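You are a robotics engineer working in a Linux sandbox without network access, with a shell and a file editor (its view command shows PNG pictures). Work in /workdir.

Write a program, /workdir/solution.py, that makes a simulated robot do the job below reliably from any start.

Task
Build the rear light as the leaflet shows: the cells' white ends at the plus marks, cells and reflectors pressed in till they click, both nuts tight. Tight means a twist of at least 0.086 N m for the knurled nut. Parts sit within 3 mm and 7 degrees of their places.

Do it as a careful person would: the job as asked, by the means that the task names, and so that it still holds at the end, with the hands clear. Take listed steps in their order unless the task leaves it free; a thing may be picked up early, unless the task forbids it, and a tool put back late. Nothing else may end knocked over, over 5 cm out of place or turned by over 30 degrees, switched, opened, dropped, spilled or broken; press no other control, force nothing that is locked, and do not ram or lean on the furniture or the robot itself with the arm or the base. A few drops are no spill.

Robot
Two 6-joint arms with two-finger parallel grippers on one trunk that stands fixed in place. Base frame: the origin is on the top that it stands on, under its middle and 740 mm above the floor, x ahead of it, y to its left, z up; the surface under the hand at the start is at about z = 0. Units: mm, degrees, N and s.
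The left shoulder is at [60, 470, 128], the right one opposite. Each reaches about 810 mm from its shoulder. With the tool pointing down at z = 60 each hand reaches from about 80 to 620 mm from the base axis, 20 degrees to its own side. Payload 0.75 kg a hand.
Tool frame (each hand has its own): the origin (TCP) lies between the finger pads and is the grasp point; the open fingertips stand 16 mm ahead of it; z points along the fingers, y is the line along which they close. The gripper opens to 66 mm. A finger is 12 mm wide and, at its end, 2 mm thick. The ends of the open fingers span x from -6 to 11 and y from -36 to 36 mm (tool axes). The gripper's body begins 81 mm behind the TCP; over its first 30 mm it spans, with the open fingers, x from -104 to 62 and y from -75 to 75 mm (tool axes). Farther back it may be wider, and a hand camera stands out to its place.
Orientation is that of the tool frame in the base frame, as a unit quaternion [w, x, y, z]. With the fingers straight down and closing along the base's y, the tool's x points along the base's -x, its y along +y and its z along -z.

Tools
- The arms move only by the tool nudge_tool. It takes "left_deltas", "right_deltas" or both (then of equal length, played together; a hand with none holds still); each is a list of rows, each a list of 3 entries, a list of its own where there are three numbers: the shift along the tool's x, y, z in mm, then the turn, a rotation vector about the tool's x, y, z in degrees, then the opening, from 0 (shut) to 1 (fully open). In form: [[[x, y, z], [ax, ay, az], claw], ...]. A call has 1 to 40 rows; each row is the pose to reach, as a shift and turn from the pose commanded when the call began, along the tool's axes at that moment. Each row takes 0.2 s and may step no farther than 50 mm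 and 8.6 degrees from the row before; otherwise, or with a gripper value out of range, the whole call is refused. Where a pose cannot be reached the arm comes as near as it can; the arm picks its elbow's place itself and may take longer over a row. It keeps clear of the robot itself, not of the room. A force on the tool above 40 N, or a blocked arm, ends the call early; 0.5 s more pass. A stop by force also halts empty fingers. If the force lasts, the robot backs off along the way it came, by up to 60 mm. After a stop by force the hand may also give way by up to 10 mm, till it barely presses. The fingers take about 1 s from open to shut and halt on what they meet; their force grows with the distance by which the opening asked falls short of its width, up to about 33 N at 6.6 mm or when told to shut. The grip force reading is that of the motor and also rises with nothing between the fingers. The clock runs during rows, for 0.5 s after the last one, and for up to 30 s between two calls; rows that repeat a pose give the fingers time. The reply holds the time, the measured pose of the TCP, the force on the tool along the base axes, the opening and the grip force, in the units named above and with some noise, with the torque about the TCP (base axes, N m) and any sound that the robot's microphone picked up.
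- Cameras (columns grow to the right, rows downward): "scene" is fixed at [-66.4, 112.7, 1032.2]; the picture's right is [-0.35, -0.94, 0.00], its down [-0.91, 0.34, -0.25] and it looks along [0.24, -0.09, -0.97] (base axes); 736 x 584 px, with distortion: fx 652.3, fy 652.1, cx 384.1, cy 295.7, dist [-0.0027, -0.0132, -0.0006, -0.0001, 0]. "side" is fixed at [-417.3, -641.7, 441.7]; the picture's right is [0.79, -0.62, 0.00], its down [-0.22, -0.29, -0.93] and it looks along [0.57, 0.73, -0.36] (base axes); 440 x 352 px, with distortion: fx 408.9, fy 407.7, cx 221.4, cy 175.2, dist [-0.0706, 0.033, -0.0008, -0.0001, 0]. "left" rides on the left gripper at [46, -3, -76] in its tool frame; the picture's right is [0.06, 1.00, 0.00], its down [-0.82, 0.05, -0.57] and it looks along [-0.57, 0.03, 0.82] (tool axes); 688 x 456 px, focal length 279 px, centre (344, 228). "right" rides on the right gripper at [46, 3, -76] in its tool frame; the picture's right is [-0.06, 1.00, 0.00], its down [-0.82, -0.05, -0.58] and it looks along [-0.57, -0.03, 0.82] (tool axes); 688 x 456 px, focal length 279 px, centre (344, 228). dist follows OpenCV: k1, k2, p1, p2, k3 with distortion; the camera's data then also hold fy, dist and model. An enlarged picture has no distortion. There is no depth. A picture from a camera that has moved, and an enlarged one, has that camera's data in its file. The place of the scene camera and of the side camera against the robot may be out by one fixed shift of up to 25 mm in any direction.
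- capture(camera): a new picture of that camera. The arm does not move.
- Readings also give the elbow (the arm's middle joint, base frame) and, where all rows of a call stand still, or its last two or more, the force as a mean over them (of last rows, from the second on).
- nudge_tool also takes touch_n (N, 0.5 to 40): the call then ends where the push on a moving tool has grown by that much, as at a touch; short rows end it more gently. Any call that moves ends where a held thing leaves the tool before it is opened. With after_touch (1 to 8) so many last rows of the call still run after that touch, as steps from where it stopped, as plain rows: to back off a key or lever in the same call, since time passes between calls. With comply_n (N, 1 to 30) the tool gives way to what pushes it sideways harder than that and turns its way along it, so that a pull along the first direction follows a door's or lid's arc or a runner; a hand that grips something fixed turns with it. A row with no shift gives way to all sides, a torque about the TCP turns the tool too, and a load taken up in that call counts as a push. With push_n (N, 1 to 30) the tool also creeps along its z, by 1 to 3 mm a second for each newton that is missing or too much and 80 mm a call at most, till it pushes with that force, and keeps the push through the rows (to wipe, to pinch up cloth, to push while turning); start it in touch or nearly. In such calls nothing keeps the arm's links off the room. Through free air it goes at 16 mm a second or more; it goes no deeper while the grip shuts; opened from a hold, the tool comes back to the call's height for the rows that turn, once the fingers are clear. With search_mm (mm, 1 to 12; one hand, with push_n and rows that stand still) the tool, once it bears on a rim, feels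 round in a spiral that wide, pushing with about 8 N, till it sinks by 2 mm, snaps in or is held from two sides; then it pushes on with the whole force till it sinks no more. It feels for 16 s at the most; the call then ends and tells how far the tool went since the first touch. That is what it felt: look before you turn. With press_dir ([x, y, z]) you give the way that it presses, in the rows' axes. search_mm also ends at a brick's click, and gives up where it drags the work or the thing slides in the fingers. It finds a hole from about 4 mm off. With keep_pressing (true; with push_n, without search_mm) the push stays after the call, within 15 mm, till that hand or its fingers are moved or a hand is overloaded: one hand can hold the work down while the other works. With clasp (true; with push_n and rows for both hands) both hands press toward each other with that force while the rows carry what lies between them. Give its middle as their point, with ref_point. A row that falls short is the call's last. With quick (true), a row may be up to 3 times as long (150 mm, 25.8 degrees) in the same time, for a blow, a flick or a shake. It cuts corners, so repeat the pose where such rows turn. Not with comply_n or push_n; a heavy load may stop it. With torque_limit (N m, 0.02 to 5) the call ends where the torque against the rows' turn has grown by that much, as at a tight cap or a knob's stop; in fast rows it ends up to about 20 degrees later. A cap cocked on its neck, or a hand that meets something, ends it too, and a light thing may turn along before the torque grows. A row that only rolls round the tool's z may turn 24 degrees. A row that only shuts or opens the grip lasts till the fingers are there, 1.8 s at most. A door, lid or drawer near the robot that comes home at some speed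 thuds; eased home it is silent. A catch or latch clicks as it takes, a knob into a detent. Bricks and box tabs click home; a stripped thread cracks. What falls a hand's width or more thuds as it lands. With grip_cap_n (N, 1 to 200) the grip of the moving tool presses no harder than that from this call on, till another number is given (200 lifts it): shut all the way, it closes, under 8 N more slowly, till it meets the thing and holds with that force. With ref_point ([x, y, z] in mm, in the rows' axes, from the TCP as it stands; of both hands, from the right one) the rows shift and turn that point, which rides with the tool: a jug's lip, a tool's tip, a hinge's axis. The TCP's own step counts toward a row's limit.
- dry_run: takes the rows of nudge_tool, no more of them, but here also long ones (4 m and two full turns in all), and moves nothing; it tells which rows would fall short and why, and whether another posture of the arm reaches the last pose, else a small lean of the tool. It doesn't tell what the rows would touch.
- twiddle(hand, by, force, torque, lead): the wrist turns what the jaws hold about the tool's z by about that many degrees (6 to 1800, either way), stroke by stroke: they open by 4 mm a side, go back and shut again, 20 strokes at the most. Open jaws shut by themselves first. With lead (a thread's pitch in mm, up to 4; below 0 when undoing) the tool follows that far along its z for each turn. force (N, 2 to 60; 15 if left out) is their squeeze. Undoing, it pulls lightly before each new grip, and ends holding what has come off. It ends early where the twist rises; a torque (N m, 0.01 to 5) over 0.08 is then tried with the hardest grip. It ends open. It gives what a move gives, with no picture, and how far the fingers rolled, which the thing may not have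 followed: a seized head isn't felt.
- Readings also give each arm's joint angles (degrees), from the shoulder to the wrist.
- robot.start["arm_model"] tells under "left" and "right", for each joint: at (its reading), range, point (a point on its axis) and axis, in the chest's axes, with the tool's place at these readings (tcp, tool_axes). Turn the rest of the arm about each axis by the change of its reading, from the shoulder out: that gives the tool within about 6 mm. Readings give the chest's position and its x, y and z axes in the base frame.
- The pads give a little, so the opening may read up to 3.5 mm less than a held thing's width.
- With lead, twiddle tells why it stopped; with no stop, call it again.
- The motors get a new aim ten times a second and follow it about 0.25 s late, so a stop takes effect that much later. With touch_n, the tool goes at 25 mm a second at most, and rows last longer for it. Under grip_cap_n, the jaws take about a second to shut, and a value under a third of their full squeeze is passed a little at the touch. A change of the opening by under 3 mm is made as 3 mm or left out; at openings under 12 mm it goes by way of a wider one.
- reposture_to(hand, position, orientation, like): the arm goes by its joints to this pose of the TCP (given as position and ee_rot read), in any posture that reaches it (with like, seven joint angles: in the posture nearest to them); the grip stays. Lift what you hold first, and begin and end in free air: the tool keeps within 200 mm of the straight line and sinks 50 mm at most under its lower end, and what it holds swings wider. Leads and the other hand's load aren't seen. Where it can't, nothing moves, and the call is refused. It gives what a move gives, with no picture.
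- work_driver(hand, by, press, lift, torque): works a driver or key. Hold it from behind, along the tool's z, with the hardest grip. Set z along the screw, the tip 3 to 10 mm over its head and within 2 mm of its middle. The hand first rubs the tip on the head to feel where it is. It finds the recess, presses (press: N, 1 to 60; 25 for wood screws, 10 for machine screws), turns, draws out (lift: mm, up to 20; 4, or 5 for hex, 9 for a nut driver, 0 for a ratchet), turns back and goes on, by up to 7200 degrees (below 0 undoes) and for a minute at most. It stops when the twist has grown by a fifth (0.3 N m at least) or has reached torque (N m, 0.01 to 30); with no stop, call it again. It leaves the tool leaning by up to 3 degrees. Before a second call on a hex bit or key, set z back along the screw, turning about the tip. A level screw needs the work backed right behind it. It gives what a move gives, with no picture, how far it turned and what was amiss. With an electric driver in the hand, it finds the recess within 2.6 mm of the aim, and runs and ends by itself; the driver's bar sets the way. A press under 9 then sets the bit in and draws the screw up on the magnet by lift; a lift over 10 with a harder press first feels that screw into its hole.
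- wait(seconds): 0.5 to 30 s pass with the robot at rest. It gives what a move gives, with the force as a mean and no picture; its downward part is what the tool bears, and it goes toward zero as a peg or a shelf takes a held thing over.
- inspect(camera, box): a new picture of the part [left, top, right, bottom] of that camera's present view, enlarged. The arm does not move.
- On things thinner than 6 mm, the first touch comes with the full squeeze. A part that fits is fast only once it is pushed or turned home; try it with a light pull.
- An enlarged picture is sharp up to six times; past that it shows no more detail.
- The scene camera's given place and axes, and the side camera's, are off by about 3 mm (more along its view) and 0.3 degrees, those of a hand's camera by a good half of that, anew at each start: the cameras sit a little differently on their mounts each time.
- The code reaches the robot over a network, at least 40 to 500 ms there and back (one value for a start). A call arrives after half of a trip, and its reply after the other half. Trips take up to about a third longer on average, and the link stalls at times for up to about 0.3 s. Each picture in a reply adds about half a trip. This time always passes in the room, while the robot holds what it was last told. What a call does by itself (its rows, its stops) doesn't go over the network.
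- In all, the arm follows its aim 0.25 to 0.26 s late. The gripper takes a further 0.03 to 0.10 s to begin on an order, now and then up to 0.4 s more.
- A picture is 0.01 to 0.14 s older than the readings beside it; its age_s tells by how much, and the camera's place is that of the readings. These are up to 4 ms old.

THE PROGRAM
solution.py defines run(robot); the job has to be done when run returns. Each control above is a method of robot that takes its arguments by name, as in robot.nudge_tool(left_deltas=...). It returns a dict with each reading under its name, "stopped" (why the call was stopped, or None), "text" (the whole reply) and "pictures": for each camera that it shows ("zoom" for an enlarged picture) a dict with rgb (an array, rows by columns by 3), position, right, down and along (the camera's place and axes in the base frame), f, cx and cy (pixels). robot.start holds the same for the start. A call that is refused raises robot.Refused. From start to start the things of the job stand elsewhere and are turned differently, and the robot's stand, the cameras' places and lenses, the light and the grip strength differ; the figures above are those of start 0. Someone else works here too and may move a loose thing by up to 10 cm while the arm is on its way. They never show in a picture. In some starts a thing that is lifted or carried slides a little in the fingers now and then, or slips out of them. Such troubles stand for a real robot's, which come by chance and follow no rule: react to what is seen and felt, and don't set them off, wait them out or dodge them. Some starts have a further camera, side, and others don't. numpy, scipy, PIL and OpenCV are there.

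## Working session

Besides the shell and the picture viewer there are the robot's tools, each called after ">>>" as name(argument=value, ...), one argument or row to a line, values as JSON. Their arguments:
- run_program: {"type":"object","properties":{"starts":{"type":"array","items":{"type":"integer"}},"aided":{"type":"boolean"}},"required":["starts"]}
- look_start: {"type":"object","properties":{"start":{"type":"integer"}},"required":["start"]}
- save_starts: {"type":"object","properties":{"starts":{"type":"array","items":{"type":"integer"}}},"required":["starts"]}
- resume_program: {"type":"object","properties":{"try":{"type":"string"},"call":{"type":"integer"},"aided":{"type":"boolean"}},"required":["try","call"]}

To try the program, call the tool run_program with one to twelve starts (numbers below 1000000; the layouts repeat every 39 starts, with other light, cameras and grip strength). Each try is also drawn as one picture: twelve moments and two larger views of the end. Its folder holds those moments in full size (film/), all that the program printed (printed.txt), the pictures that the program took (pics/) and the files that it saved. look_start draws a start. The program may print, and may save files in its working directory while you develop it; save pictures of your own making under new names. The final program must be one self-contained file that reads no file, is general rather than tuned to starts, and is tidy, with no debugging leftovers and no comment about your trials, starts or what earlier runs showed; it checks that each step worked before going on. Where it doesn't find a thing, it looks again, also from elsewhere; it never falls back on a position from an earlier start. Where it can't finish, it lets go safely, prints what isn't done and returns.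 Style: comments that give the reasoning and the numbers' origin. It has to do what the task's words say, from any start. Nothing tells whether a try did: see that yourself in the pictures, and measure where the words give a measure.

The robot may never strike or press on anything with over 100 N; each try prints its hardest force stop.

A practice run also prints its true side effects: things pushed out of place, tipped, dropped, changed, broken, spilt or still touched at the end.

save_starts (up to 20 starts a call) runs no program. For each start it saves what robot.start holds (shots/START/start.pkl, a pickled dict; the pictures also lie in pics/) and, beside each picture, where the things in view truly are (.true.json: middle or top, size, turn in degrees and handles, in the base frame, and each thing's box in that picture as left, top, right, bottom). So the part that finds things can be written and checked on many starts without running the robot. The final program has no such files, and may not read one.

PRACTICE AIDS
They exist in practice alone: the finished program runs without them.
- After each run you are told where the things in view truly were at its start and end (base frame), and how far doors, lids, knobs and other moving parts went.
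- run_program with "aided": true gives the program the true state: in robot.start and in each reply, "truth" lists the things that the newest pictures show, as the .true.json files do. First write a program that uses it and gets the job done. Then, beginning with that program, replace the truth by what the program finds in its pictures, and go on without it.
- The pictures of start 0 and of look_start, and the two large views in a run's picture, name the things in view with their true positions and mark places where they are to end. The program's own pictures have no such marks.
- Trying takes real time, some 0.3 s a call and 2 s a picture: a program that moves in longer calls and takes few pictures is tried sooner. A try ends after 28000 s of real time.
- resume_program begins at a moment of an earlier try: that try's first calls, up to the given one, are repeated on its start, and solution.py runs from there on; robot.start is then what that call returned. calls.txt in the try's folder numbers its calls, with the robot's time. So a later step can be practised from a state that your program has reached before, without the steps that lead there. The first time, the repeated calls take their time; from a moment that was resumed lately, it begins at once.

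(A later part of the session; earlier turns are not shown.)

```bash
cd /workdir && cat b.sh && wc -l src/*.py && cat src/a_base.py src/d_arm.py
```

```text
#!/bin/sh
cd /workdir && python3 dev/build.py solution.py src/[a-z]_*.py "$@" && python3 -c "exec(open('solution.py').read())"
   70 src/a_base.py
  337 src/b_vision.py
  210 src/c_shapes.py
  366 src/d_arm.py
  128 src/e_scene.py
  118 src/f_plan.py
  225 src/g_job.py
  368 src/h_job.py
 1822 total
import functools
import itertools
import math
import re

import cv2
import numpy as np
from scipy.spatial.transform import Rotation

# ----------------------------------------------------------------------------------------
# Geometry. Poses are 4 x 4 matrices; lengths are in mm and angles in degrees throughout.
# ----------------------------------------------------------------------------------------
EX, EY, EZ = np.eye(3)
DEG = math.pi / 180


def turn(vector):
    return cv2.Rodrigues(np.asarray(vector, float) * DEG)[0]


def turn_vector(R):
    return Rotation.from_matrix(R).as_rotvec() / DEG


def pose(position=(0, 0, 0), R=None, yaw=0.0):
    T = np.eye(4)
    T[:3, :3] = turn(EZ * yaw) if R is None else R
    T[:3, 3] = position
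    return T


def inverse(T):
    return pose(-T[:3, :3].T @ T[:3, 3], T[:3, :3].T)


def carry(T, points):
    return np.asarray(points, float) @ T[:3, :3].T + T[:3, 3]


def displaced(T, twist):
    """T shifted and turned about its own origin, both along the parent's axes."""
    return pose(T[:3, 3] + twist[:3], turn(twist[3:]) @ T[:3, :3])


def gap(T, start):
    """The twist that takes start to T."""
    return np.r_[T[:3, 3] - start[:3, 3], turn_vector(T[:3, :3] @ start[:3, :3].T)]


def heading(v):
    return math.atan2(v[1], v[0]) / DEG


def wrap(angle, period=360.0):
    return (angle + period / 2) % period - period / 2


def unit(v):
    v = np.asarray(v, float)
    return v / np.maximum(np.linalg.norm(v, axis=-1, keepdims=True), 1e-9)


def angle_between(a, b):
    return math.acos(np.clip(unit(a) @ unit(b), -1, 1)) / DEG


def norm(v):
    return float(np.linalg.norm(v))



# ----------------------------------------------------------------------------------------
# The arms. The joints run from the shoulder to the wrist's roll; side is 1 (left) or -1.
# ----------------------------------------------------------------------------------------
UPPER_ARM, FOREARM, HAND = np.array([60.0, 0, 300]), 300.0, 199.6       # from start["arm_model"]
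JOINT_LOW = np.array([-170, -100, 28, -170, 8, -168])       # a little inside the joints' ranges,
JOINT_HIGH = np.array([170, 68, 170, 170, 122, 168])        # and clear of a straight elbow or wrist
STIFFNESS = np.array([0.75, 4.6, 4.0, 0.18, 0.65, 0.18])    # N m a degree: torque reading against deflection
FULL_OPENING = 66.0
DOWN = np.diag([-1.0, 1, -1])


class Trouble(Exception):
    """A step did not go as it should."""


def shoulder(side):
    return np.array([60.0, 470 * side, 128])


def chain(q, side):
    """The tool's pose, and its twist per degree of each joint."""
    R, at = np.eye(3), shoulder(side)
    axes, points = [], []
    links = (0 * EZ, UPPER_ARM, FOREARM * EZ, 0 * EZ, 0 * EZ, HAND * EZ)
    for angle, axis, link in zip(q, (-side * EZ, EY, EY, -side * EZ, EY, -side * EZ), links):
        axes.append(R @ axis)
        points.append(at)
        R = R @ turn(axis * angle)
        at = at + R @ link
    return pose(at, R), np.c_[np.cross(axes, at - np.array(points)) * DEG, axes].T


def joints_for(T, side):
    """The joints for a tool pose, elbow up. Out of reach, the elbow comes out straight."""
    wrist = T[:3, 3] - HAND * T[:3, 2] - shoulder(side)
    upper, kink = norm(UPPER_ARM), heading(UPPER_ARM[::-2])
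    bend = math.acos(np.clip((wrist @ wrist - upper ** 2 - FOREARM ** 2) / (2 * upper * FOREARM), -1, 1))
    lean = heading((wrist[2], norm(wrist[:2])))
    lean -= heading((upper + FOREARM * math.cos(bend), FOREARM * math.sin(bend)))
    W = (turn(EZ * heading(wrist)) @ turn(EY * (lean + bend / DEG))).T @ T[:3, :3]
    return np.array([-side * heading(wrist), lean - kink, kink + bend / DEG, -side * heading(W[:2, 2]),
                     angle_between(W[:, 2], EZ), -side * heading((-W[2, 0], W[2, 1]))])


def camera_mount(side):
    """The hand camera in the tool's frame, as the robot's data have it."""
    axes = [[.0599 * side, .9982, 0], [-.8168, .049 * side, -.5748], [-.5737, .0344 * side, .8183]]
    return pose((46.5, -2.75 * side, -76.1), Rotation.from_matrix(np.transpose(axes)).as_matrix())


class Calibration:
    """Where the fingers truly are for given joint readings, learnt from sightings of the holder.

    The unknowns are each joint's zero, the shift and tilt of the arm's foot, and the shift and
    tilt of the fingers on the wrist.
    """
    SPREAD = np.array([1.5, 1, 1, 3, 2.5, 2.5, 12, 12, 3, 0.25, 0.25, 0.4, 0.3, 0.7, 0.15, 0.15])
    FLOOR = np.diag([0.2, 0.2, 0.2, 0.05, 0.05, 0.05]) ** 2        # what this model leaves unexplained

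    def __init__(self, side):
        self.side = side
        self.values = np.zeros(len(self.SPREAD))
        self.covariance = np.diag(self.SPREAD ** 2)
        self.sightings = []

    def predict(self, q):
        """The tool's true pose, and its twist per unit of each unknown."""
        v = self.values
        middle = pose((250, 0, 0))           # the foot tilts about the middle of the work
        foot = displaced(middle, np.r_[v[6:11], 0]) @ inverse(middle)
        T, J = chain(q + v[:6], self.side)
        T = foot @ T @ pose(v[11:14], turn(np.r_[v[14:], 0]))
        moves = [freedom(frame, (1, 1, 1), (1, 1, 0), T[:3, 3]) for frame in (middle, T)]
        return T, np.c_[J, moves[0], moves[1]]

    def joints(self, T, rounds=3):
        q = joints_for(T, self.side) - self.values[:6]
        for _ in range(rounds):
            model = chain(q + self.values[:6], self.side)[0]
            q = joints_for(model @ inverse(self.predict(q)[0]) @ T, self.side) - self.values[:6]
        return np.r_[q[:5], wrap(q[5])]

    def learn(self, q, T, covariance):
        self.sightings.append((q, T, np.linalg.inv(covariance + self.FLOOR)))
        for _ in range(2):
            H, b = np.diag(self.SPREAD ** -2.0), -self.values / self.SPREAD ** 2
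            for joints, seen, weight in self.sightings:
                expected, J = self.predict(joints)
                miss = gap(seen, expected)
                weight = weight / max(1.0, miss @ weight @ miss / 40) if seen is not T else weight
                H, b = H + J.T @ weight @ J, b + J.T @ weight @ miss
            self.covariance = np.linalg.inv(H)
            self.values = self.values + self.covariance @ b


class Arm:
    """Moves one arm's fingers to true poses, in spite of its soft, sticking joints."""

    def __init__(self, robot, name):
        self.robot, self.name = robot, name
        self.side = 1 if name == "left" else -1
        self.calibration = Calibration(self.side)
        self.mount, self.lens, self.offsets = camera_mount(self.side), None, []
        self.load = self.held = None         # what the fingers hold, and its pose in the tool's frame
        self.clicked = False
        self.read(robot.start)
        self.command, self.in_step = self.q.copy(), False
        self.claw = min(self.opening / FULL_OPENING, 1.0)
        self.learnt_lag = np.zeros((2, 6))

    def read(self, reply):
        # The angles come rounded to 0.1 degrees, about 1 mm at the tool; its position is finer.
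        q = np.delete(reply[self.name + "_joint angles"], 2)
        T, J = chain(q, self.side)
        miss = np.array(reply[self.name + "_position"]) - T[:3, 3]
        self.q = q + np.linalg.solve(J[:3].T @ J[:3] + 3 * np.eye(6), J[:3].T @ miss)
        self.opening = float(reply[self.name + "_opening"])
        self.force = np.array(reply.get(self.name + "_mean force", reply[self.name + "_ft_force"]))
        for sound in re.findall(r"\b(snap|click|pop)\b", reply["text"]):
            self.clicked = sound != "pop"    # a pop is a push fit that comes apart again
        self.reply = reply

    @property
    def tool(self):
        return self.calibration.predict(self.q)[0]

    @property
    def camera(self):
        return self.tool @ self.mount

    def effort(self, T):
        """0 for a comfortable pose, more near a straight elbow or the wrist's stop, infinite out of reach."""
        q = self.calibration.joints(T, rounds=1)
        if (q < JOINT_LOW).any() or (q > JOINT_HIGH).any():
            return math.inf
        return max(0, 52 - q[2]) * 0.25 + max(0, abs(q[5]) - 135) * 0.05

    def within_reach(self, T):
        """T, drawn toward the shoulder as far as the elbow needs."""
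        toward = np.r_[unit(shoulder(self.side)[:2] - T[:2, 3]), 0, 0, 0, 0]
        for _ in range(30):
            if self.calibration.joints(T, rounds=1)[2] > JOINT_LOW[2]:
                break
            T = displaced(T, toward * 6)
        return T

    def lag(self, q):
        """How far the joints stop from their command when they come rising (row 0) or falling."""
        reach = norm((chain(q, self.side)[0] @ [0, 0, -HAND, 1])[:2] - shoulder(self.side)[:2])
        return np.array([[-0.15, 0.3, 0.05, -0.2, -0.2, -0.25], [0.15, reach / 260, 0.95, 0.2, 0.2, 0.25]])

    def way_through(self, joints, step, turn_step):
        """Poses on straight lines from the first of these joint angles through the others.
        The tool turns as the joints do."""
        poses = []
        for last, q in zip(joints, joints[1:]):
            a, b = chain(last, self.side)[0], chain(q, self.side)[0]
            turning = np.abs([[-1, 0, 0, 0, 0, 1], [0, 0, 0, 1, 0, 0], [0, 1, 1, 0, 1, 0]] @ (q - last)).sum()
            count = max(1, math.ceil(norm(b[:3, 3] - a[:3, 3]) / step), math.ceil(turning / turn_step))
            for t in np.arange(1, count + 1) / count:
                R = chain(last + t * (q - last), self.side)[0][:3, :3]
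                poses.append(pose(a[:3, 3] + t * (b[:3, 3] - a[:3, 3]), R))
        return poses

    def rows(self, start, poses):
        rows, last = [], 0 * EZ
        for T in poses:
            move = inverse(start) @ T
            vector = turn_vector(move[:3, :3])       # past half a turn it has to count on, not flip
            last = min(vector, vector - 360 * unit(vector), key=lambda v: norm(v - last))
            rows.append([move[:3, 3].tolist(), last.tolist(), self.claw])
        return {self.name + "_deltas": rows}

    def allows(self, *poses):
        """Whether the robot, which keeps clear of itself, would come down to the last of these poses."""
        way = self.way_through([self.command, *map(self.calibration.joints, poses)], 150, 30)[-40:]
        reply = self.robot.dry_run(**self.rows(chain(self.command, self.side)[0], way))
        short = reply.get(self.name + " hand would fall short", "").split("(")[0]
        return str(len(way)) not in re.findall(r"\d+", short)

    def send(self, commands, opening=None, step=25.0, turn_step=7.5, hold=0, **options):
        """Plays the way through these joint commands. The hand gives way to side loads of 30 N, well under
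        the robot's stop, and in this mode it also follows the rows most closely."""
        self.claw = self.claw if opening is None else float(np.clip(opening / FULL_OPENING, 0, 1))
        start = chain(self.command, self.side)[0]
        poses = self.way_through([self.command, *commands], step, turn_step)
        poses += poses[-1:] * hold
        self.command = commands[-1]
        while poses:
            part, poses = poses[:40], poses[40:]
            self.read(self.robot.nudge_tool(**self.rows(start, part), comply_n=30, **options))
            if self.reply["stopped"]:
                self.lose_step()
                raise Trouble(self.reply["stopped"])
            start = part[-1]
        if "short" in self.reply["text"]:
            self.lose_step()
        self.in_step &= norm(self.force) < 25        # beyond that it may have given way

    def set_fingers(self, opening, **options):
        self.send([self.command], opening, **options)

    @property
    def roll(self):
        """The wrist's angle, clockwise from the middle of its range."""
        return -self.side * self.q[5]

    def roll_to(self, angle, pace=23.0, **options):
        """Turns the wrist alone, by pace degrees a row."""
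        self.send([np.r_[self.command[:5], -self.side * angle]], turn_step=pace, **options)

    def lose_step(self):
        """The robot has set its command itself; take it to lie amid the joints' play."""
        self.command, self.in_step = self.q - self.lag(self.q).mean(0), False

    def get_in_step(self):
        """Rows count from the last command, so that has to be known. For free air only."""
        T = chain(self.command, self.side)[0]
        self.read(self.robot.reposture_to(
            hand=self.name, position=T[:3, 3].tolist(), like=np.insert(self.command, 2, 0).tolist(),
            orientation=np.roll(Rotation.from_matrix(T[:3, :3]).as_quat(), 1).tolist()))
        self.in_step = True

    def go(self, *poses, **options):
        """Through these true poses, each joint's command set ahead by what that joint will lag.

        A joint that turns back has its play taken up first. The shoulder's 2 degrees of it would
        let the hand dip by 20 mm.
        """
        commands, last, command = [], self.q, self.command
        for T in self.way_through([self.q, *map(self.calibration.joints, poses)], 70, 20):
            q = last + wrap(joints_for(T, self.side) - last)
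            falling, moving = (q < last).astype(int), np.abs(q - last) > 0.035
            lag = (self.lag(q) + self.learnt_lag)[falling, range(6)]
            ready = np.where(moving, last - lag, command)
            commands += [ready] * int(np.abs(ready - command).max() > 0.7)
            command, last = np.where(moving, q - lag, command), np.where(moving, q, last)
            commands.append(command)
        self.send(commands, **options)
        self.learnt_lag[falling, range(6)] += np.clip(self.q - q, -0.5, 0.5) * moving
        self.learnt_lag = np.clip(self.learnt_lag, -0.7, 0.7)

    def sunk(self, command, depth):
        """The command moved straight down, with everything else about it left as it is."""
        T = chain(command, self.side)[0]
        J = chain(self.q + self.calibration.values[:6], self.side)[1]
        way = chain(self.q, self.side)[1] @ np.linalg.solve(J, [0, 0, -depth, 0, 0, 0])
        return command + wrap(joints_for(displaced(T, np.r_[way[:3], 0, 0, 0]), self.side) - command)

    def braced(self):
        """The command with the shoulder's play taken up. A slack shoulder yields to the first touch,
        and the elbow then shoves the hand sideways."""
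        command = self.command.copy()
        command[1] = max(command[1], self.q[1] - self.lag(self.q)[0, 1] - 0.3)
        return command

    def wound(self, force):
        """How far the joints' commands must lead for the fingertips to exert this force.

        A command that merely lies deeper would also shove sideways and tip the hand.
        """
        T, J = chain(self.q + self.calibration.values[:6], self.side)
        return J.T @ np.r_[np.divide(force, DEG), np.cross(TIP_Z * T[:3, 2], force)] / 1000 / STIFFNESS

    def lower(self, T, most):
        """Sinks to T. Where it is held up, it pushes ever harder, till something clicks or the push
        has grown to most. Gives the height that is left."""
        command, start = self.braced(), self.tool[2, 3]
        push, moving, self.clicked = 0, True, False
        for _ in range(30):
            height = self.tool[2, 3]
            if height - T[2, 3] < 0.6 or self.clicked or norm(self.force) > 34:      # the robot stops at 40 N
                break
            # Up to 7 N, it may be nothing but a sticking joint that holds the hand up.
            if not moving and push >= most + 9 * (self.force[2] < 7):
                break
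            depth = np.clip(height - T[2, 3], 1, 6) * moving
            push += 3 * (not moving)
            self.send([self.sunk(command, start - height + depth) + self.wound(-push * EZ)], step=4, hold=1)
            moving = height - self.tool[2, 3] > max(0.5 * depth, 0.8)
        return self.tool[2, 3] - T[2, 3]

    def relax(self, depth=0.0):
        """Takes all strain off the joints, so that the hand neither jumps when the fingers let go
        nor sags, by more than depth, when it is shaken."""
        self.send([self.sunk(self.q - self.lag(self.q).mean(0), depth)], step=5)

    def lift(self, height):
        self.go(raised(self.tool, height), step=6)

    def miss(self, T, points):
        """How far some points of the tool are from where T has them: sideways, upward, and the angle."""
        now = self.tool
        off = np.atleast_2d(carry(now, points) - carry(T, points))
        return np.linalg.norm(off[:, :2], axis=1).max(), off[:, 2].mean(), norm(gap(now, T)[3:])

    def come_down(self, T, points, tolerance, tries=6):
        """Lowers the tool through free air to T, till the points are within tolerance of their plumb lines.

        The joints stick when they turn back, so each correction goes with a step down. The last step
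        corrects nothing: it shows that the tool will go on straight.
        """
        if not self.in_step:
            self.get_in_step()
        for attempt in range(tries):
            allowed = tolerance * (1 + 0.2 * attempt)
            self.go(raised(T, 16), raised(T, 12), step=8)
            for height in (9, 6, 3):
                aside, _, angle = self.miss(T, points)
                if aside < 0.7 * allowed and angle < 0.8:
                    break
                self.go(raised(T, height))
            self.send([self.sunk(self.braced(), self.miss(T, points)[1])], step=5)
            aside, above, angle = self.miss(T, points)
            if aside < allowed and angle < 1.3 and abs(above) < 2.2:
                return True
        return False

    def look(self, points=None):
        """A picture from the hand's camera, enlarged to show these points (camera's frame) if any."""
        if points is None:
            picture = self.robot.capture(camera=self.name)["pictures"][self.name]
        else:
            pixels, size = self.lens.project(points), self.lens.size
            share = np.clip(((np.ptp(pixels, axis=0) + 50) / size).max(), 0.36, 1)
            corner = np.clip((pixels.min(0) + pixels.max(0) - share * size) / 2, 0, size * (1 - share))
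            box = [int(v) for v in (*corner, *(corner + share * size))]
            picture = self.robot.inspect(camera=self.name, box=box)["pictures"]["zoom"]
        view = View(picture, [carry(inverse(self.mount), o) for o in finger_outlines(self.opening)])
        # The camera's place tells how the arm has crept since the last reading, but the two differ
        # by a fixed amount of up to 1 mm as well.
        self.offsets.append(gap(view.pose, chain(self.q, self.side)[0] @ camera_mount(self.side)))
        T = displaced(view.pose, -np.median(self.offsets, axis=0)) @ inverse(camera_mount(self.side))
        self.q = self.q + wrap(joints_for(T, self.side) - self.q)
        return view

    def find_mount(self):
        """The camera sits a little off its place; the edges of the open fingers tell how."""
        self.lens = View(self.robot.capture(camera=self.name)["pictures"][self.name])
        seen = inverse(camera_mount(self.side))
        free = freedom(np.eye(4), (1.5, 1.5, 2), (0.15, 0.15, 0.15), seen[:3, 3])
        fit = search(fingers_shape(self.opening), seen, [self.lens], free)
        if fit.share > 0.6:
            self.mount = inverse(fit.pose)
        return fit.share > 0.6

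    def sight(self, view, shape, T, play=None, others=()):
        """Fits a shape that is expected at T and learns from it where the arm is. play holds the twists
        (camera's frame) by which the thing itself may be off. Gives the fit."""
        tool, J = self.calibration.predict(self.q)
        camera = tool @ self.mount
        seen = inverse(camera) @ T
        effect = -freedom(inverse(camera) @ pose(tool[:3, 3]), (1, 1, 1), (1, 1, 1), seen[:3, 3])
        doubt = np.linalg.cholesky(J @ self.calibration.covariance @ J.T + 4 * Calibration.FLOOR)
        play = np.zeros((6, 1)) if play is None else play
        fit = search(shape, seen, [view], np.c_[effect @ doubt, play], others)
        if fit.share > 0.45 and fit.count > 30:
            back = np.linalg.inv(effect)
            self.calibration.learn(self.q.copy(), displaced(tool, back @ gap(fit.pose, seen)),
                                   back @ (fit.covariance + play @ play.T) @ back.T)
        return fit


def raised(T, height):
    return displaced(T, [0, 0, height, 0, 0, 0])
```

```bash
cd /workdir && cat src/g_job.py
```

```text
# ----------------------------------------------------------------------------------------
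# The workplace. The world's frame is the scene camera's, set down so that the holder stands at z = 0.
# ----------------------------------------------------------------------------------------
PARTS = (COVER, BOARD, REFLECTOR, CELL, NUT, CUP)        # the large ones first: they hide look-alikes
FOUND = 0.6                                              # the least quality of a true match


def hand_pose(x, y, z, yaw=0.0):
    return pose((x, y, z), turn(EZ * yaw) @ DOWN)


def at_height(T, z):
    return raised(T, z - T[2, 3])


def settled(kind, T):
    """A measured pose without the tilt and height that a thing on the table cannot have."""
    if kind is CELL:
        across = unit(np.cross(EZ, T[:3, 0]))
        T = pose(T[:3, 3], np.c_[T[:3, 0], across, np.cross(T[:3, 0], across)])
    if T[2, 3] > kind.rest + (1.5 if kind is CELL else 4):
        return T
    return pose((*T[:2, 3], kind.rest), yaw=heading(T[:3, 0]))


class Workplace:
    """Knows what stands where, and moves the hands among it."""

    def __init__(self, robot):
        self.robot = robot
        self.arms = [Arm(robot, "left"), Arm(robot, "right")]
        self.busy = None                     # the arm that is over the table
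        self.holder = self.scene_camera = None
        self.fixed, self.fitted, self.loose = [Thing(ROBOT, pose())], [], []
        self.surveyed, self.missed = False, []

    @property
    def things(self):
        return self.fixed + self.fitted + self.loose

    def apart_from(self, part):
        return [thing for thing in self.things if thing is not part]

    def on_holder(self, part):
        return (np.abs(carry(inverse(self.holder.pose), part.pose[:3, 3])[:2]) < PLATE).all()

    # ---- Moving about -------------------------------------------------------------------

    def in_lane(self, T):
        """T, moved along x to where the hand can turn clear of mast, arm's foot and leaflet."""
        T = T.copy()
        T[0, 3] = max(T[0, 3], 170 + 0.6 * np.clip(abs(T[1, 3]) - 300, 0, 150))
        for thing in self.fixed:
            while thing.kind is LEAFLET and thing.distance(T[None, :3, 3] + 81 * EZ)[0] < 135:
                T[0, 3] -= 5
        return T

    def allowed(self, arm, T):
        """Near itself the robot has the last word. It is asked with 6 mm to spare toward the mast."""
        if self.fixed[0].distance(T[None, :3, 3])[0] > 140:
            return True
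        nearer = displaced(T, np.r_[-6 * unit(T[:2, 3]), 0, 0, 0, 0])
        return arm.allows(self.in_lane(at_height(T, 200)), raised(T, 60), nearer)

    def travel(self, arm, T, opening=None):
        """Up as far as the things under the way need, across, and down to T."""
        if not arm.in_step:
            arm.get_in_step()
        way = [arm.tool, T]
        if norm(gap(*way)[:2]) > 40 or norm(gap(*way)[3:]) > 20:
            way[1:1] = [self.in_lane(P) for P in way]
        line = np.vstack([np.linspace(a[:3, 3], b[:3, 3], 40) for a, b in zip(way, way[1:])]) * [1, 1, 0]
        width, under = 60, TIP_Z
        if arm.load:
            points = carry(arm.held, arm.load.kind.shape.points[:, :3])
            width = max(width, arm.load.kind.size + 20)
            under = max(under, *(-(points @ P[2, :3]).min() for P in way))
        top = max([thing.kind.top + thing.pose[2, 3] for thing in self.things
                   if thing.kind not in (ROBOT, LEAFLET) and thing.distance(line).min() < width], default=0)
        cruise = max(top, 22) + under + 20   # 22 mm is the tallest part, wherever it may have got to
        if way[0][2, 3] < cruise - 5:
            arm.go(arm.within_reach(at_height(way[0], cruise)), step=15)
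        level = [arm.within_reach(at_height(P, max(cruise, min(way[0][2, 3], T[2, 3])))) for P in way[1:]]
        arm.go(*level, opening=opening)
        if abs(level[-1][2, 3] - T[2, 3]) > 1:
            arm.go(T, step=15)

    def park(self, arm):
        """To the arm's own side, out of the other's way and of the scene camera's view."""
        if not arm.in_step:
            arm.get_in_step()
        arm.go(arm.within_reach(at_height(arm.tool, max(arm.tool[2, 3], 130))))
        arm.go(arm.within_reach(self.in_lane(arm.tool)), hand_pose(300, 420 * arm.side, 250),
               hand_pose(306, 642 * arm.side, 250), opening=FULL_OPENING)

    def use(self, arm):
        """Only one arm at a time is over the table."""
        if self.busy not in (None, arm):
            self.park(self.busy)
        self.busy = arm
        if arm and len(arm.calibration.sightings) < 3:
            self.calibrate(arm)

    def upright_over(self, point):
        """The better arm to stand straight over a point, and its tool's pose there with the wrist unturned."""
        poses = {arm: hand_pose(*point, heading(point - shoulder(arm.side))) for arm in self.arms}
        arm = min(self.arms, key=lambda arm: arm.effort(poses[arm]) + arm.effort(raised(poses[arm], 30))
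                  + 4 * (arm is not self.busy))
        self.use(arm)
        return arm, poses[arm]

    # ---- Looking ------------------------------------------------------------------------

    def survey(self):
        """Finds the holder, the leaflet, the tray and the loose parts in the scene camera."""
        self.use(None)
        view = scene_view(self.robot)
        if self.holder is None:
            found = find(HOLDER, view, view.pose, area=np.array([[60, -200], [440, 200]]), height=15, tries=2)
            if not found or found[0].quality < FOUND:
                raise Trouble("the holder is not to be seen")
            T = found[0].pose
            self.holder = Thing(HOLDER, pose((*T[:2, 3], 0), yaw=heading(T[:3, 0])))
            self.scene_camera = raised(view.pose, -T[2, 3])
        # What lies askew on the holder is known from a hand's camera; this one would not make it out.
        self.fixed[1:], self.loose = [self.holder], list(filter(self.on_holder, self.loose))
        for kind in (LEAFLET, *PARTS, TRAY):
            wanted = kind.count - sum(thing.kind is kind for thing in self.things)
            if wanted:
                self.note(find(kind, view, self.scene_camera, self.things), wanted)
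        self.surveyed = True

    def note(self, found, wanted=1):
        """Takes the best matches for things, and tells whether there were any."""
        # What a hand has twice failed to see from near is only a look-alike.
        found = [thing for thing in found if thing.quality > FOUND and
                 sum(norm(gap(thing.pose, T)[:2]) < 8 for T in self.missed) < 2]
        for thing in found[:wanted]:
            thing.pose = settled(thing.kind, thing.pose)
            (self.loose if thing.kind in PARTS else self.fixed).append(thing)
        return bool(found)

    def sweep(self, kind):
        """Looks for a part with the hands' cameras: round the mast, which hides it from the scene camera,
        over the rest of the table, and on the holder, where it may have fallen."""
        for (x, yaw), y in itertools.product(((190, 180), (240, 0), (400, 0)), (40, 220, 400, -40, -220, -400)):
            arm = self.arms[y < 0]
            self.use(arm)
            self.travel(arm, arm.within_reach(self.in_lane(hand_pose(x, y, 170, yaw))), FULL_OPENING)
            middle = carry(arm.camera, [0, -60, 250])[:2]
            if self.note(find(kind, arm.look(), arm.camera, self.things, np.array([middle - 120, middle + 120]))):
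                return
        middle, levels = self.holder.pose[:2, 3], (PLATE_Z, FLOOR_Z + 3, WALL_Z + 3, WALL_Z + COVER_TOP)
        for yaw in (0, 180):
            arm, T = self.upright_over(np.r_[middle, 150])
            self.travel(arm, arm.within_reach(T @ pose(yaw=yaw - 90)), FULL_OPENING)
            self.sight_holder(arm)
            view, known = arm.look(), [thing for thing in self.fitted if thing.kind is kind]
            found = [thing for level in levels for thing in
                     find(kind, view, arm.camera, known, np.array([middle - 115, middle + 115]), level, 3)]
            if self.note(sorted(filter(self.on_holder, found), key=lambda thing: -thing.quality)):
                return
        raise Trouble(f"no {kind.name} is to be seen")

    def in_the_way(self, arm, part):
        """What may hide a part from the hand's camera."""
        load = [(arm.load.kind.shape, inverse(arm.mount) @ arm.held)] if arm.load else []
        return occluders(self.apart_from(part), arm.camera) + load

    def sight_holder(self, arm):
        return arm.sight(arm.look(), HOLDER.shape, self.holder.pose, others=self.in_the_way(arm, self.holder))

    def calibrate(self, arm):
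        """Looks at the holder with the wrist turned four ways: that tells the joints' errors apart."""
        x, y = self.holder.pose[:2, 3]
        for z, yaw, side in ((170, 0, 20), (115, 70, 0), (110, -90, 30), (120, -180, 0), (105, 0, -25)):
            self.travel(arm, arm.within_reach(hand_pose(x, y + side * arm.side, z, yaw * arm.side)), FULL_OPENING)
            if not arm.calibration.sightings:
                arm.find_mount()
            self.sight_holder(arm)
        if len(arm.calibration.sightings) < 3:
            raise Trouble(f"the {arm.name} hand's camera does not make out the holder")

    def measure(self, arm, part):
        """A wide and a close look at a loose part under the hand."""
        kind = part.kind
        for close in (False, True):
            seen = inverse(arm.camera) @ part.pose
            view = arm.look(carry(seen, kind.shape.points[:, :3]) if close else None)
            play = resting_freedom(kind, seen, 3, 3, *((2, 3) if self.on_holder(part) else (0.7, 0.5)))
            fit = arm.sight(view, kind.near if close else kind.shape, part.pose, play, self.in_the_way(arm, part))
            if fit.share < 0.5 or fit.count < 25:
                self.missed.append(part.pose)
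                self.loose.remove(part)
                self.surveyed = False
                raise Trouble(f"the {kind.name} is not where it was seen")
            part.pose = settled(kind, arm.camera @ fit.pose)

    def check_hand(self, arm):
        """Measures where the part sits in the fingers; it may have slid or swung between them."""
        kind = arm.load.kind
        seen = inverse(arm.mount) @ arm.held
        view = arm.look(carry(seen, kind.shape.points[:, :3]))
        pads = inverse(arm.mount) @ pose(PADS)
        for doubt in (1, 3):
            fit = search(kind.near, seen, [view], doubt * freedom(pads, (1.5, 0.4, 1.5), (1, 4, 1), seen[:3, 3]))
            if fit.share > 0.5 and fit.count > 20:
                arm.held = arm.mount @ fit.pose
                return
        raise Trouble(f"the {kind.name} is not to be made out between the fingers")

    def check_place(self, arm, part):
        """Measures a part on the holder, from over it. False if it is not there."""
        kind = part.kind
        seen = inverse(arm.camera) @ part.pose
        view = arm.look(carry(seen, kind.shape.points[:, :3]))
        free = freedom(seen, (1, 1, 1.2), (1.5 * (kind is not CELL), 1.5, 2 * (kind.period > 0)), seen[:3, 3])
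        for doubt in (1, 4):
            fit = search(kind.near, seen, [view], doubt * free, self.in_the_way(arm, part))
            if fit.share > 0.6 and fit.count > 25:
                part.pose = arm.camera @ fit.pose
                return True
        return False
```

```bash
cd /workdir && cat src/h_job.py
```

```text
# ----------------------------------------------------------------------------------------
# The job, in the leaflet's order: each part, what carries it, and its places on that.
# ----------------------------------------------------------------------------------------
STEPS = (
    (BOARD, HOLDER, [(0, 0, FLOOR_Z)]),
    (CUP, BOARD, [(0, 0, BOARD_TOP)]),
    # A little toward minus: a cell creeps the other way by that much as it sinks between the tabs.
    (CELL, HOLDER, [(-0.4, CELL_Y, 39.3), (-0.4, -CELL_Y, 39.3)]),
    (COVER, HOLDER, [(0, 0, WALL_Z)]),
    (NUT, HOLDER, [(0, STUD_Y, WALL_Z + COVER_TOP), (0, -STUD_Y, WALL_Z + COVER_TOP)]),
    (REFLECTOR, COVER, [(0, FRAME_Y, COVER_TOP), (0, -FRAME_Y, COVER_TOP)]),
)
TOUCH = 6          # N; more than the joints' friction takes up
FIRM = 36          # N; a push fit takes up to 25 N, and the joints' friction up to 8
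PITCH = 0.8        # mm; the studs are M5
PATIENCE = 10      # troubles with any one part
STROKE = 300       # degrees; most of the wrist's range
TWIST = 0.105      # N m; 0.086 is asked for, and the rest is for the errors of the reading


class Seat:
    def __init__(self, kind, base, place):
        self.kind, self.base, self.place = kind, base, pose(place)
        self.part, self.misses, self.pushes, self.clicked, self.done = None, 0, 0, False, False

    @property
    def pose(self):
        return self.base.pose @ self.place

    def nearest(self):
        """Of the poses in which the part looks seated, the one most like its own."""
        twins = [self.pose @ twin for twin in alike(self.kind)]
        return min(twins, key=lambda T: norm(gap(self.part.pose, T)[3:]))

    def offset(self):
        """How far the part is from its place: sideways, upward and the angle."""
        off, axis = gap(self.part.pose, self.nearest()), 0 if self.kind is CELL else 2
        tilt = angle_between(self.part.pose[:3, axis], self.pose[:3, axis])
        return norm(off[:2]), off[2], tilt if self.kind in (CELL, CUP, NUT) else norm(off[3:])


class Job(Workplace):
    def __init__(self, robot):
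        super().__init__(robot)
        self.seats, self.patience = {}, PATIENCE

    # ---- Taking and putting -------------------------------------------------------------

    def take(self, part, seat):
        """Picks the part up, in a way that suits the seat's pose if one is given."""
        grip, others = GRIPS[part.kind], self.apart_from(part)
        plan = best_grasp(self.arms, part, others, seat, self.allowed)
        arm = plan.arm
        if arm:
            self.use(arm)
            self.travel(arm, arm.within_reach(plan.grasp @ pose(-60 * EZ)), FULL_OPENING)
            self.measure(arm, part)
            plan = best_grasp([arm], part, others, seat, self.allowed)
        if not plan.arm:
            raise Trouble(f"there is no way to take the {part.kind.name}")
        above = part.kind.top + part.pose[2, 3] + 4 - carry(plan.grasp, finger_points(plan.opening))[:, 2].min()
        self.travel(arm, raised(plan.grasp, above + 15), plan.opening)
        arm.come_down(raised(plan.grasp, above), PADS, 1.0)
        self.surveyed, surveyed = False, self.surveyed
        if arm.lower(plan.grasp, TOUCH) > 2.5:
            raise Trouble(f"the fingers met something beside the {part.kind.name}")
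        arm.set_fingers(0, grip_cap_n=grip.squeeze)
        if not self.fits_fingers(arm, part.kind):
            raise Trouble(f"the fingers did not shut on the {part.kind.name}")
        arm.load, arm.held = part, inverse(arm.tool) @ part.pose
        arm.held[1, 3] = 0                   # the fingers have brought it to their middle
        self.loose.remove(part)
        arm.lift(25)
        self.check_hand(arm)
        self.surveyed = surveyed
        return arm

    @staticmethod
    def fits_fingers(arm, kind):
        """The pads give by up to 3.5 mm."""
        return -4 < arm.opening - GRIPS[kind].width < 2

    def let_go(self, arm):
        part, arm.load = arm.load, None
        part.pose = arm.tool @ arm.held
        arm.relax()
        arm.set_fingers(GRIPS[part.kind].width + 5)
        arm.lift(25)
        return part

    def set_aside(self, arm, seat):
        """Puts the held part down on a free spot from where an arm can take it to the seat's pose."""
        kind, options = arm.load.kind, []
        # One that has swung far in the fingers is not set down level: it swings back as it meets the table.
        swing = heading((-arm.held[2, 2], arm.held[0, 2]))
        held = pose(PADS, turn(EY * (swing - np.clip(swing, -32, 32)))) @ pose(-PADS) @ arm.held
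        spots = [np.array([x, y, kind.rest]) for x in range(170, 400, 30) for y in range(-270, 271, 30)]
        spots = [spot for spot in spots if min(thing.distance(spot[None])[0] for thing in self.things) > kind.size + 30]
        spots.sort(key=lambda spot: max(norm(spot - shoulder(side)) for side in (1, -1)))
        for spot, yaw in itertools.product(spots[:24:3], (0, 90, 180, 270)[:max(1, kind.period // 90)]):
            there = Thing(kind, pose(spot, yaw=yaw))
            cost, T = best_placing(arm, kind, held, there.pose, self.things)
            if cost < math.inf:
                options.append((cost + best_grasp(self.arms, there, self.things, seat).cost, T))
        if not options:
            raise Trouble(f"there is no room to put the {kind.name} down")
        T = min(options, key=lambda pair: pair[0])[1]
        self.travel(arm, raised(T, 20 - carry(T @ arm.held, kind.shape.points[:, :3])[:, 2].min()))
        arm.lower(raised(T, -1.5), TOUCH)
        part = self.let_go(arm)
        part.pose = settled(kind, at_height(part.pose, kind.rest))
        self.loose.append(part)

    def fetch(self, seats):
        """Gets a part for one of these seats into a hand that reaches that seat. Gives the arm and the seat."""
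        kind, arm = seats[0].kind, self.busy
        for _ in range(3):
            if arm and arm.load:
                seat = min(seats, key=lambda seat: best_placing(arm, kind, arm.held, seat.pose, self.things)[0])
                if best_placing(arm, kind, arm.held, seat.pose, self.things)[1] is not None:
                    return arm, seat
                self.set_aside(arm, seat.pose)
            if not self.surveyed:
                self.survey()
            if not any(part.kind is kind for part in self.loose):
                self.sweep(kind)
            parts = [part for part in self.loose if part.kind is kind]
            parts = list(filter(self.on_holder, parts)) or parts         # one that lies there is in the way
            pairs = [(best_grasp(self.arms, part, self.apart_from(part), seat.pose, self.allowed).cost, part, seat)
                     for part in parts for seat in seats]
            cost, part, seat = min(pairs, key=lambda pair: pair[0])
            arm = self.take(part, seat.pose if cost < math.inf else None)
        raise Trouble(f"no arm brings the {kind.name} to its place")

    def aim(self, arm, seat):
        """The tool's pose that has the held part on its seat. After each miss it lies farther along
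        a spiral, out to the 0.9 mm that the measurements may be off."""
        T = best_placing(arm, seat.kind, arm.held, seat.pose, self.things)[1]
        if T is None:
            raise Trouble(f"the {seat.kind.name} sits badly in the fingers")
        return pose(turn(EZ * 137.5 * seat.misses) @ EX * min(0.3 * seat.misses, 0.9)) @ T

    def hover(self, arm, seat):
        """Brings the held part to 2 mm over where it meets its seat, true to half a millimetre."""
        kind, height = seat.kind, GRIPS[seat.kind].entry + 2
        self.travel(arm, raised(self.aim(arm, seat), height + 15))
        self.check_hand(arm)
        self.sight_holder(arm)
        ends = np.array([[0, 0, 0]] if kind.period == 0 else [[20, 0, 0], [-20, 0, 0]])
        ends = np.array([[0, STUD_Y, 0], [0, -STUD_Y, 0]]) if kind is COVER else ends
        for _ in range(3):
            arm.come_down(raised(self.aim(arm, seat), height), carry(arm.held, ends), 0.5)
            self.check_hand(arm)
            if kind is REFLECTOR:
                self.check_cover(arm, seat.base)
            T = self.aim(arm, seat)
            if arm.miss(T, carry(arm.held, ends))[0] < 0.9:
                break
        return T

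    def check_cover(self, arm, cover):
        """The cover has play on the studs, and its frames leave the reflectors none."""
        seen = inverse(arm.camera) @ cover.pose
        play = freedom(seen, (0.5, 0.5, 0.1), (0.05, 0.05, 0.4), seen[:3, 3])
        fit = arm.sight(arm.look(carry(seen, COVER.shape.points[:, :3])), COVER.shape, cover.pose, play,
                        self.in_the_way(arm, cover))
        if fit.share > 0.5 and fit.count > 40:
            cover.pose = arm.camera @ fit.pose

    def put_in(self, arm, seat):
        kind = seat.kind
        T = self.hover(arm, seat)
        if arm.lower(raised(T, -1.5), TOUCH) - 1.5 > GRIPS[kind].stop:
            seat.misses += 1
            raise Trouble(f"the {kind.name} does not go in")
        seat.part = arm.load
        self.fitted.append(seat.part)
        self.let_go(arm)
        seat.part.pose = raised(seat.nearest(), max(seat.offset()[1], 0))
        seat.pushes, seat.clicked = 0, arm.clicked

    # ---- Making it fast -----------------------------------------------------------------

    def inspect_seat(self, seat):
        """Looks at a part that has been put in, and gives its height over the seat.
        One that lies beside its place in two views counts as loose again."""
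        part, arm, expected = seat.part, self.busy, seat.part.pose
        for again in (False, True):
            part.pose = expected
            if again or arm is None or norm(gap(arm.tool, part.pose)[:2]) > 45:
                arm, T = self.upright_over(np.r_[part.pose[:2, 3], STUD_Z + 40])
                T = T @ pose(yaw=-70 if arm.roll > 0 else 70)
            else:
                T = at_height(arm.tool, max(STUD_Z, part.pose[2, 3] + part.kind.top) + 30)
            self.travel(arm, arm.within_reach(T), FULL_OPENING)
            self.sight_holder(arm)
            seen = self.check_place(arm, part)
            aside, above, angle = seat.offset()
            if seen and aside < 2.5 and above < GRIPS[seat.kind].stop and angle < 6:
                return above
        self.unseat(seat)
        raise Trouble(f"the {seat.kind.name} does not lie in its place")

    def unseat(self, seat):
        self.fitted.remove(seat.part)
        self.loose.append(seat.part)
        seat.part = None

    def press_home(self, seat):
        """Presses on the part's middle with the shut fingertips."""
        top = seat.part.pose[:3, 3] + seat.kind.top * EZ
        arm, T = self.upright_over(top + TIP_Z * EZ)
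        T = T @ pose(-3.6 * EX)              # the middle of the tips
        self.travel(arm, raised(T, 25), 0)
        arm.come_down(raised(T, 4), TIP_Z * EZ, 1.0)
        seat.pushes += 1
        try:
            arm.lower(raised(T, -8), FIRM)
            arm.relax()
            arm.lift(25)
        finally:
            seat.clicked = arm.clicked

    def screw(self, seat, above, pace):
        """Up to four strokes on a nut that stands so far above the cover. Gives the angle after which it
        withstood TWIST, or infinity if it did not.

        Once the nut bears, its twist grows by 0.015 N m a degree, and fingers that slip on it walk off it.
        As a stop comes 0.25 s late, the strokes that may end on the cover go at the slow pace.
        """
        # The tips stand 5 mm over the nut's foot, which keeps them over the frames as they go down with it.
        arm, T = self.upright_over(seat.pose[:3, 3] + (max(above, 0) + 5 + TIP_Z) * EZ)
        T = T @ pose(yaw=-STROKE / 2) @ pose(-1.5 * EX)       # the nut toward the middle of the pads
        self.travel(arm, raised(T, 25), 28)
        arm.come_down(raised(T, 9), TIP_Z * EZ, 0.9)
        if arm.lower(T, TOUCH) > 2.5:
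            raise Trouble("the fingers met the nut")
        arm.relax(2.5)                       # as far as the nut goes down; the push also makes the thread catch
        turned = math.inf
        for stroke in range(4):
            if stroke:
                arm.roll_to(-STROKE / 2)
            arm.set_fingers(0, grip_cap_n=200)
            if not self.fits_fingers(arm, NUT):
                raise Trouble("the fingers did not shut on the nut")
            above -= PITCH * STROKE / 360
            try:
                arm.roll_to(STROKE / 2, 23 if above > 1.2 else pace, torque_limit=TWIST)
            except Trouble:
                if "torque grew" not in arm.reply["stopped"] or not self.fits_fingers(arm, NUT):
                    raise
                turned = stroke * STROKE + arm.roll + STROKE / 2
            arm.set_fingers(28)
            if turned < math.inf:
                break
        arm.lift(25)
        return turned

    def tighten(self, seat, above):
        """A nut is tight when it is seen to be down and withstands TWIST in a fresh grip."""
        pace = 4.0
        for _ in range(5):
            turned = self.screw(seat, above, pace)
            above = self.inspect_seat(seat)
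            if turned < 30 and above < 1.5:
                return
            pace = 2.0 if turned < math.inf else 4.0
        raise Trouble("the nut does not come tight")

    def click_in(self, seat):
        """A part that two firm pushes do not click in has to be put in anew. So has a cell that lies
        more than 1.5 mm toward plus: its nub rests on the contact tab."""
        while not seat.clicked:
            on_tab = seat.kind is CELL and carry(inverse(seat.base.pose), seat.part.pose[:3, 3])[0] > 1.5
            if seat.pushes == 2 or on_tab:
                self.unseat(seat)
                raise Trouble(f"the {seat.kind.name} does not click")
            self.press_home(seat)
            if not seat.clicked:
                self.inspect_seat(seat)
        seat.part.pose = seat.nearest()

    def make_fast(self, seat):
        above = self.inspect_seat(seat)
        if seat.kind is NUT:
            self.tighten(seat, above)
        elif seat.kind in (CELL, REFLECTOR):
            self.click_in(seat)
        seat.done = True

    # ---- The whole ----------------------------------------------------------------------

    def recover(self):
        """After a trouble: the hand comes free, and keeps a part only if it truly has it."""
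        arm = self.busy
        if arm is None:
            return
        arm.relax()
        if arm.load:
            arm.set_fingers(0, hold=3)
            if not self.fits_fingers(arm, arm.load.kind):
                arm.load, self.surveyed = None, False
        if not arm.load:
            arm.set_fingers(arm.opening + 8)
        arm.lift(30)

    def step(self, seats):
        """One go at the next thing to do for these seats."""
        seat = next((seat for seat in seats if seat.part and not seat.done), None)
        if seat is None:
            arm, seat = self.fetch([seat for seat in seats if not seat.part])
            self.put_in(arm, seat)
        self.make_fast(seat)

    def persist(self, action, *arguments):
        """Does something, over again after each trouble, as long as there is patience left."""
        troubled = False
        while True:
            try:
                if troubled:
                    self.recover()
                return action(*arguments)
            except (Trouble, self.robot.Refused) as trouble:
                self.patience -= 1
                if self.patience < 0:
                    raise
                print(f"{trouble}; trying again")
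                troubled = True

    def get_ready(self):
        for arm in self.arms:
            self.park(arm)
        self.survey()

    def build(self):
        if self.holder is None:
            self.persist(self.get_ready)
        for kind, carrier, places in STEPS:
            base = next(thing for thing in self.things if thing.kind is carrier)
            seats = self.seats.setdefault(kind, [Seat(kind, base, place) for place in places])
            while not all(seat.done for seat in seats):
                self.patience = PATIENCE
                self.persist(self.step, seats)

    def withdraw(self):
        """Puts down whatever is still held and takes the hand away."""
        if self.busy and self.busy.load:
            self.set_aside(self.busy, None)
        self.use(None)

    def report(self):
        for kind, _, places in STEPS:
            done = sum(seat.done for seat in self.seats.get(kind, []))
            if done < len(places):
                print(f"not done: {kind.name} ({done} of {len(places)} fitted)")


def run(robot):
    job = Job(robot)
    for part in (job.build, lambda: job.persist(job.withdraw)):
        job.patience = PATIENCE
        try:
            part()
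        except (Trouble, robot.Refused) as trouble:
            print(f"giving up: {trouble}")
    job.report()
```

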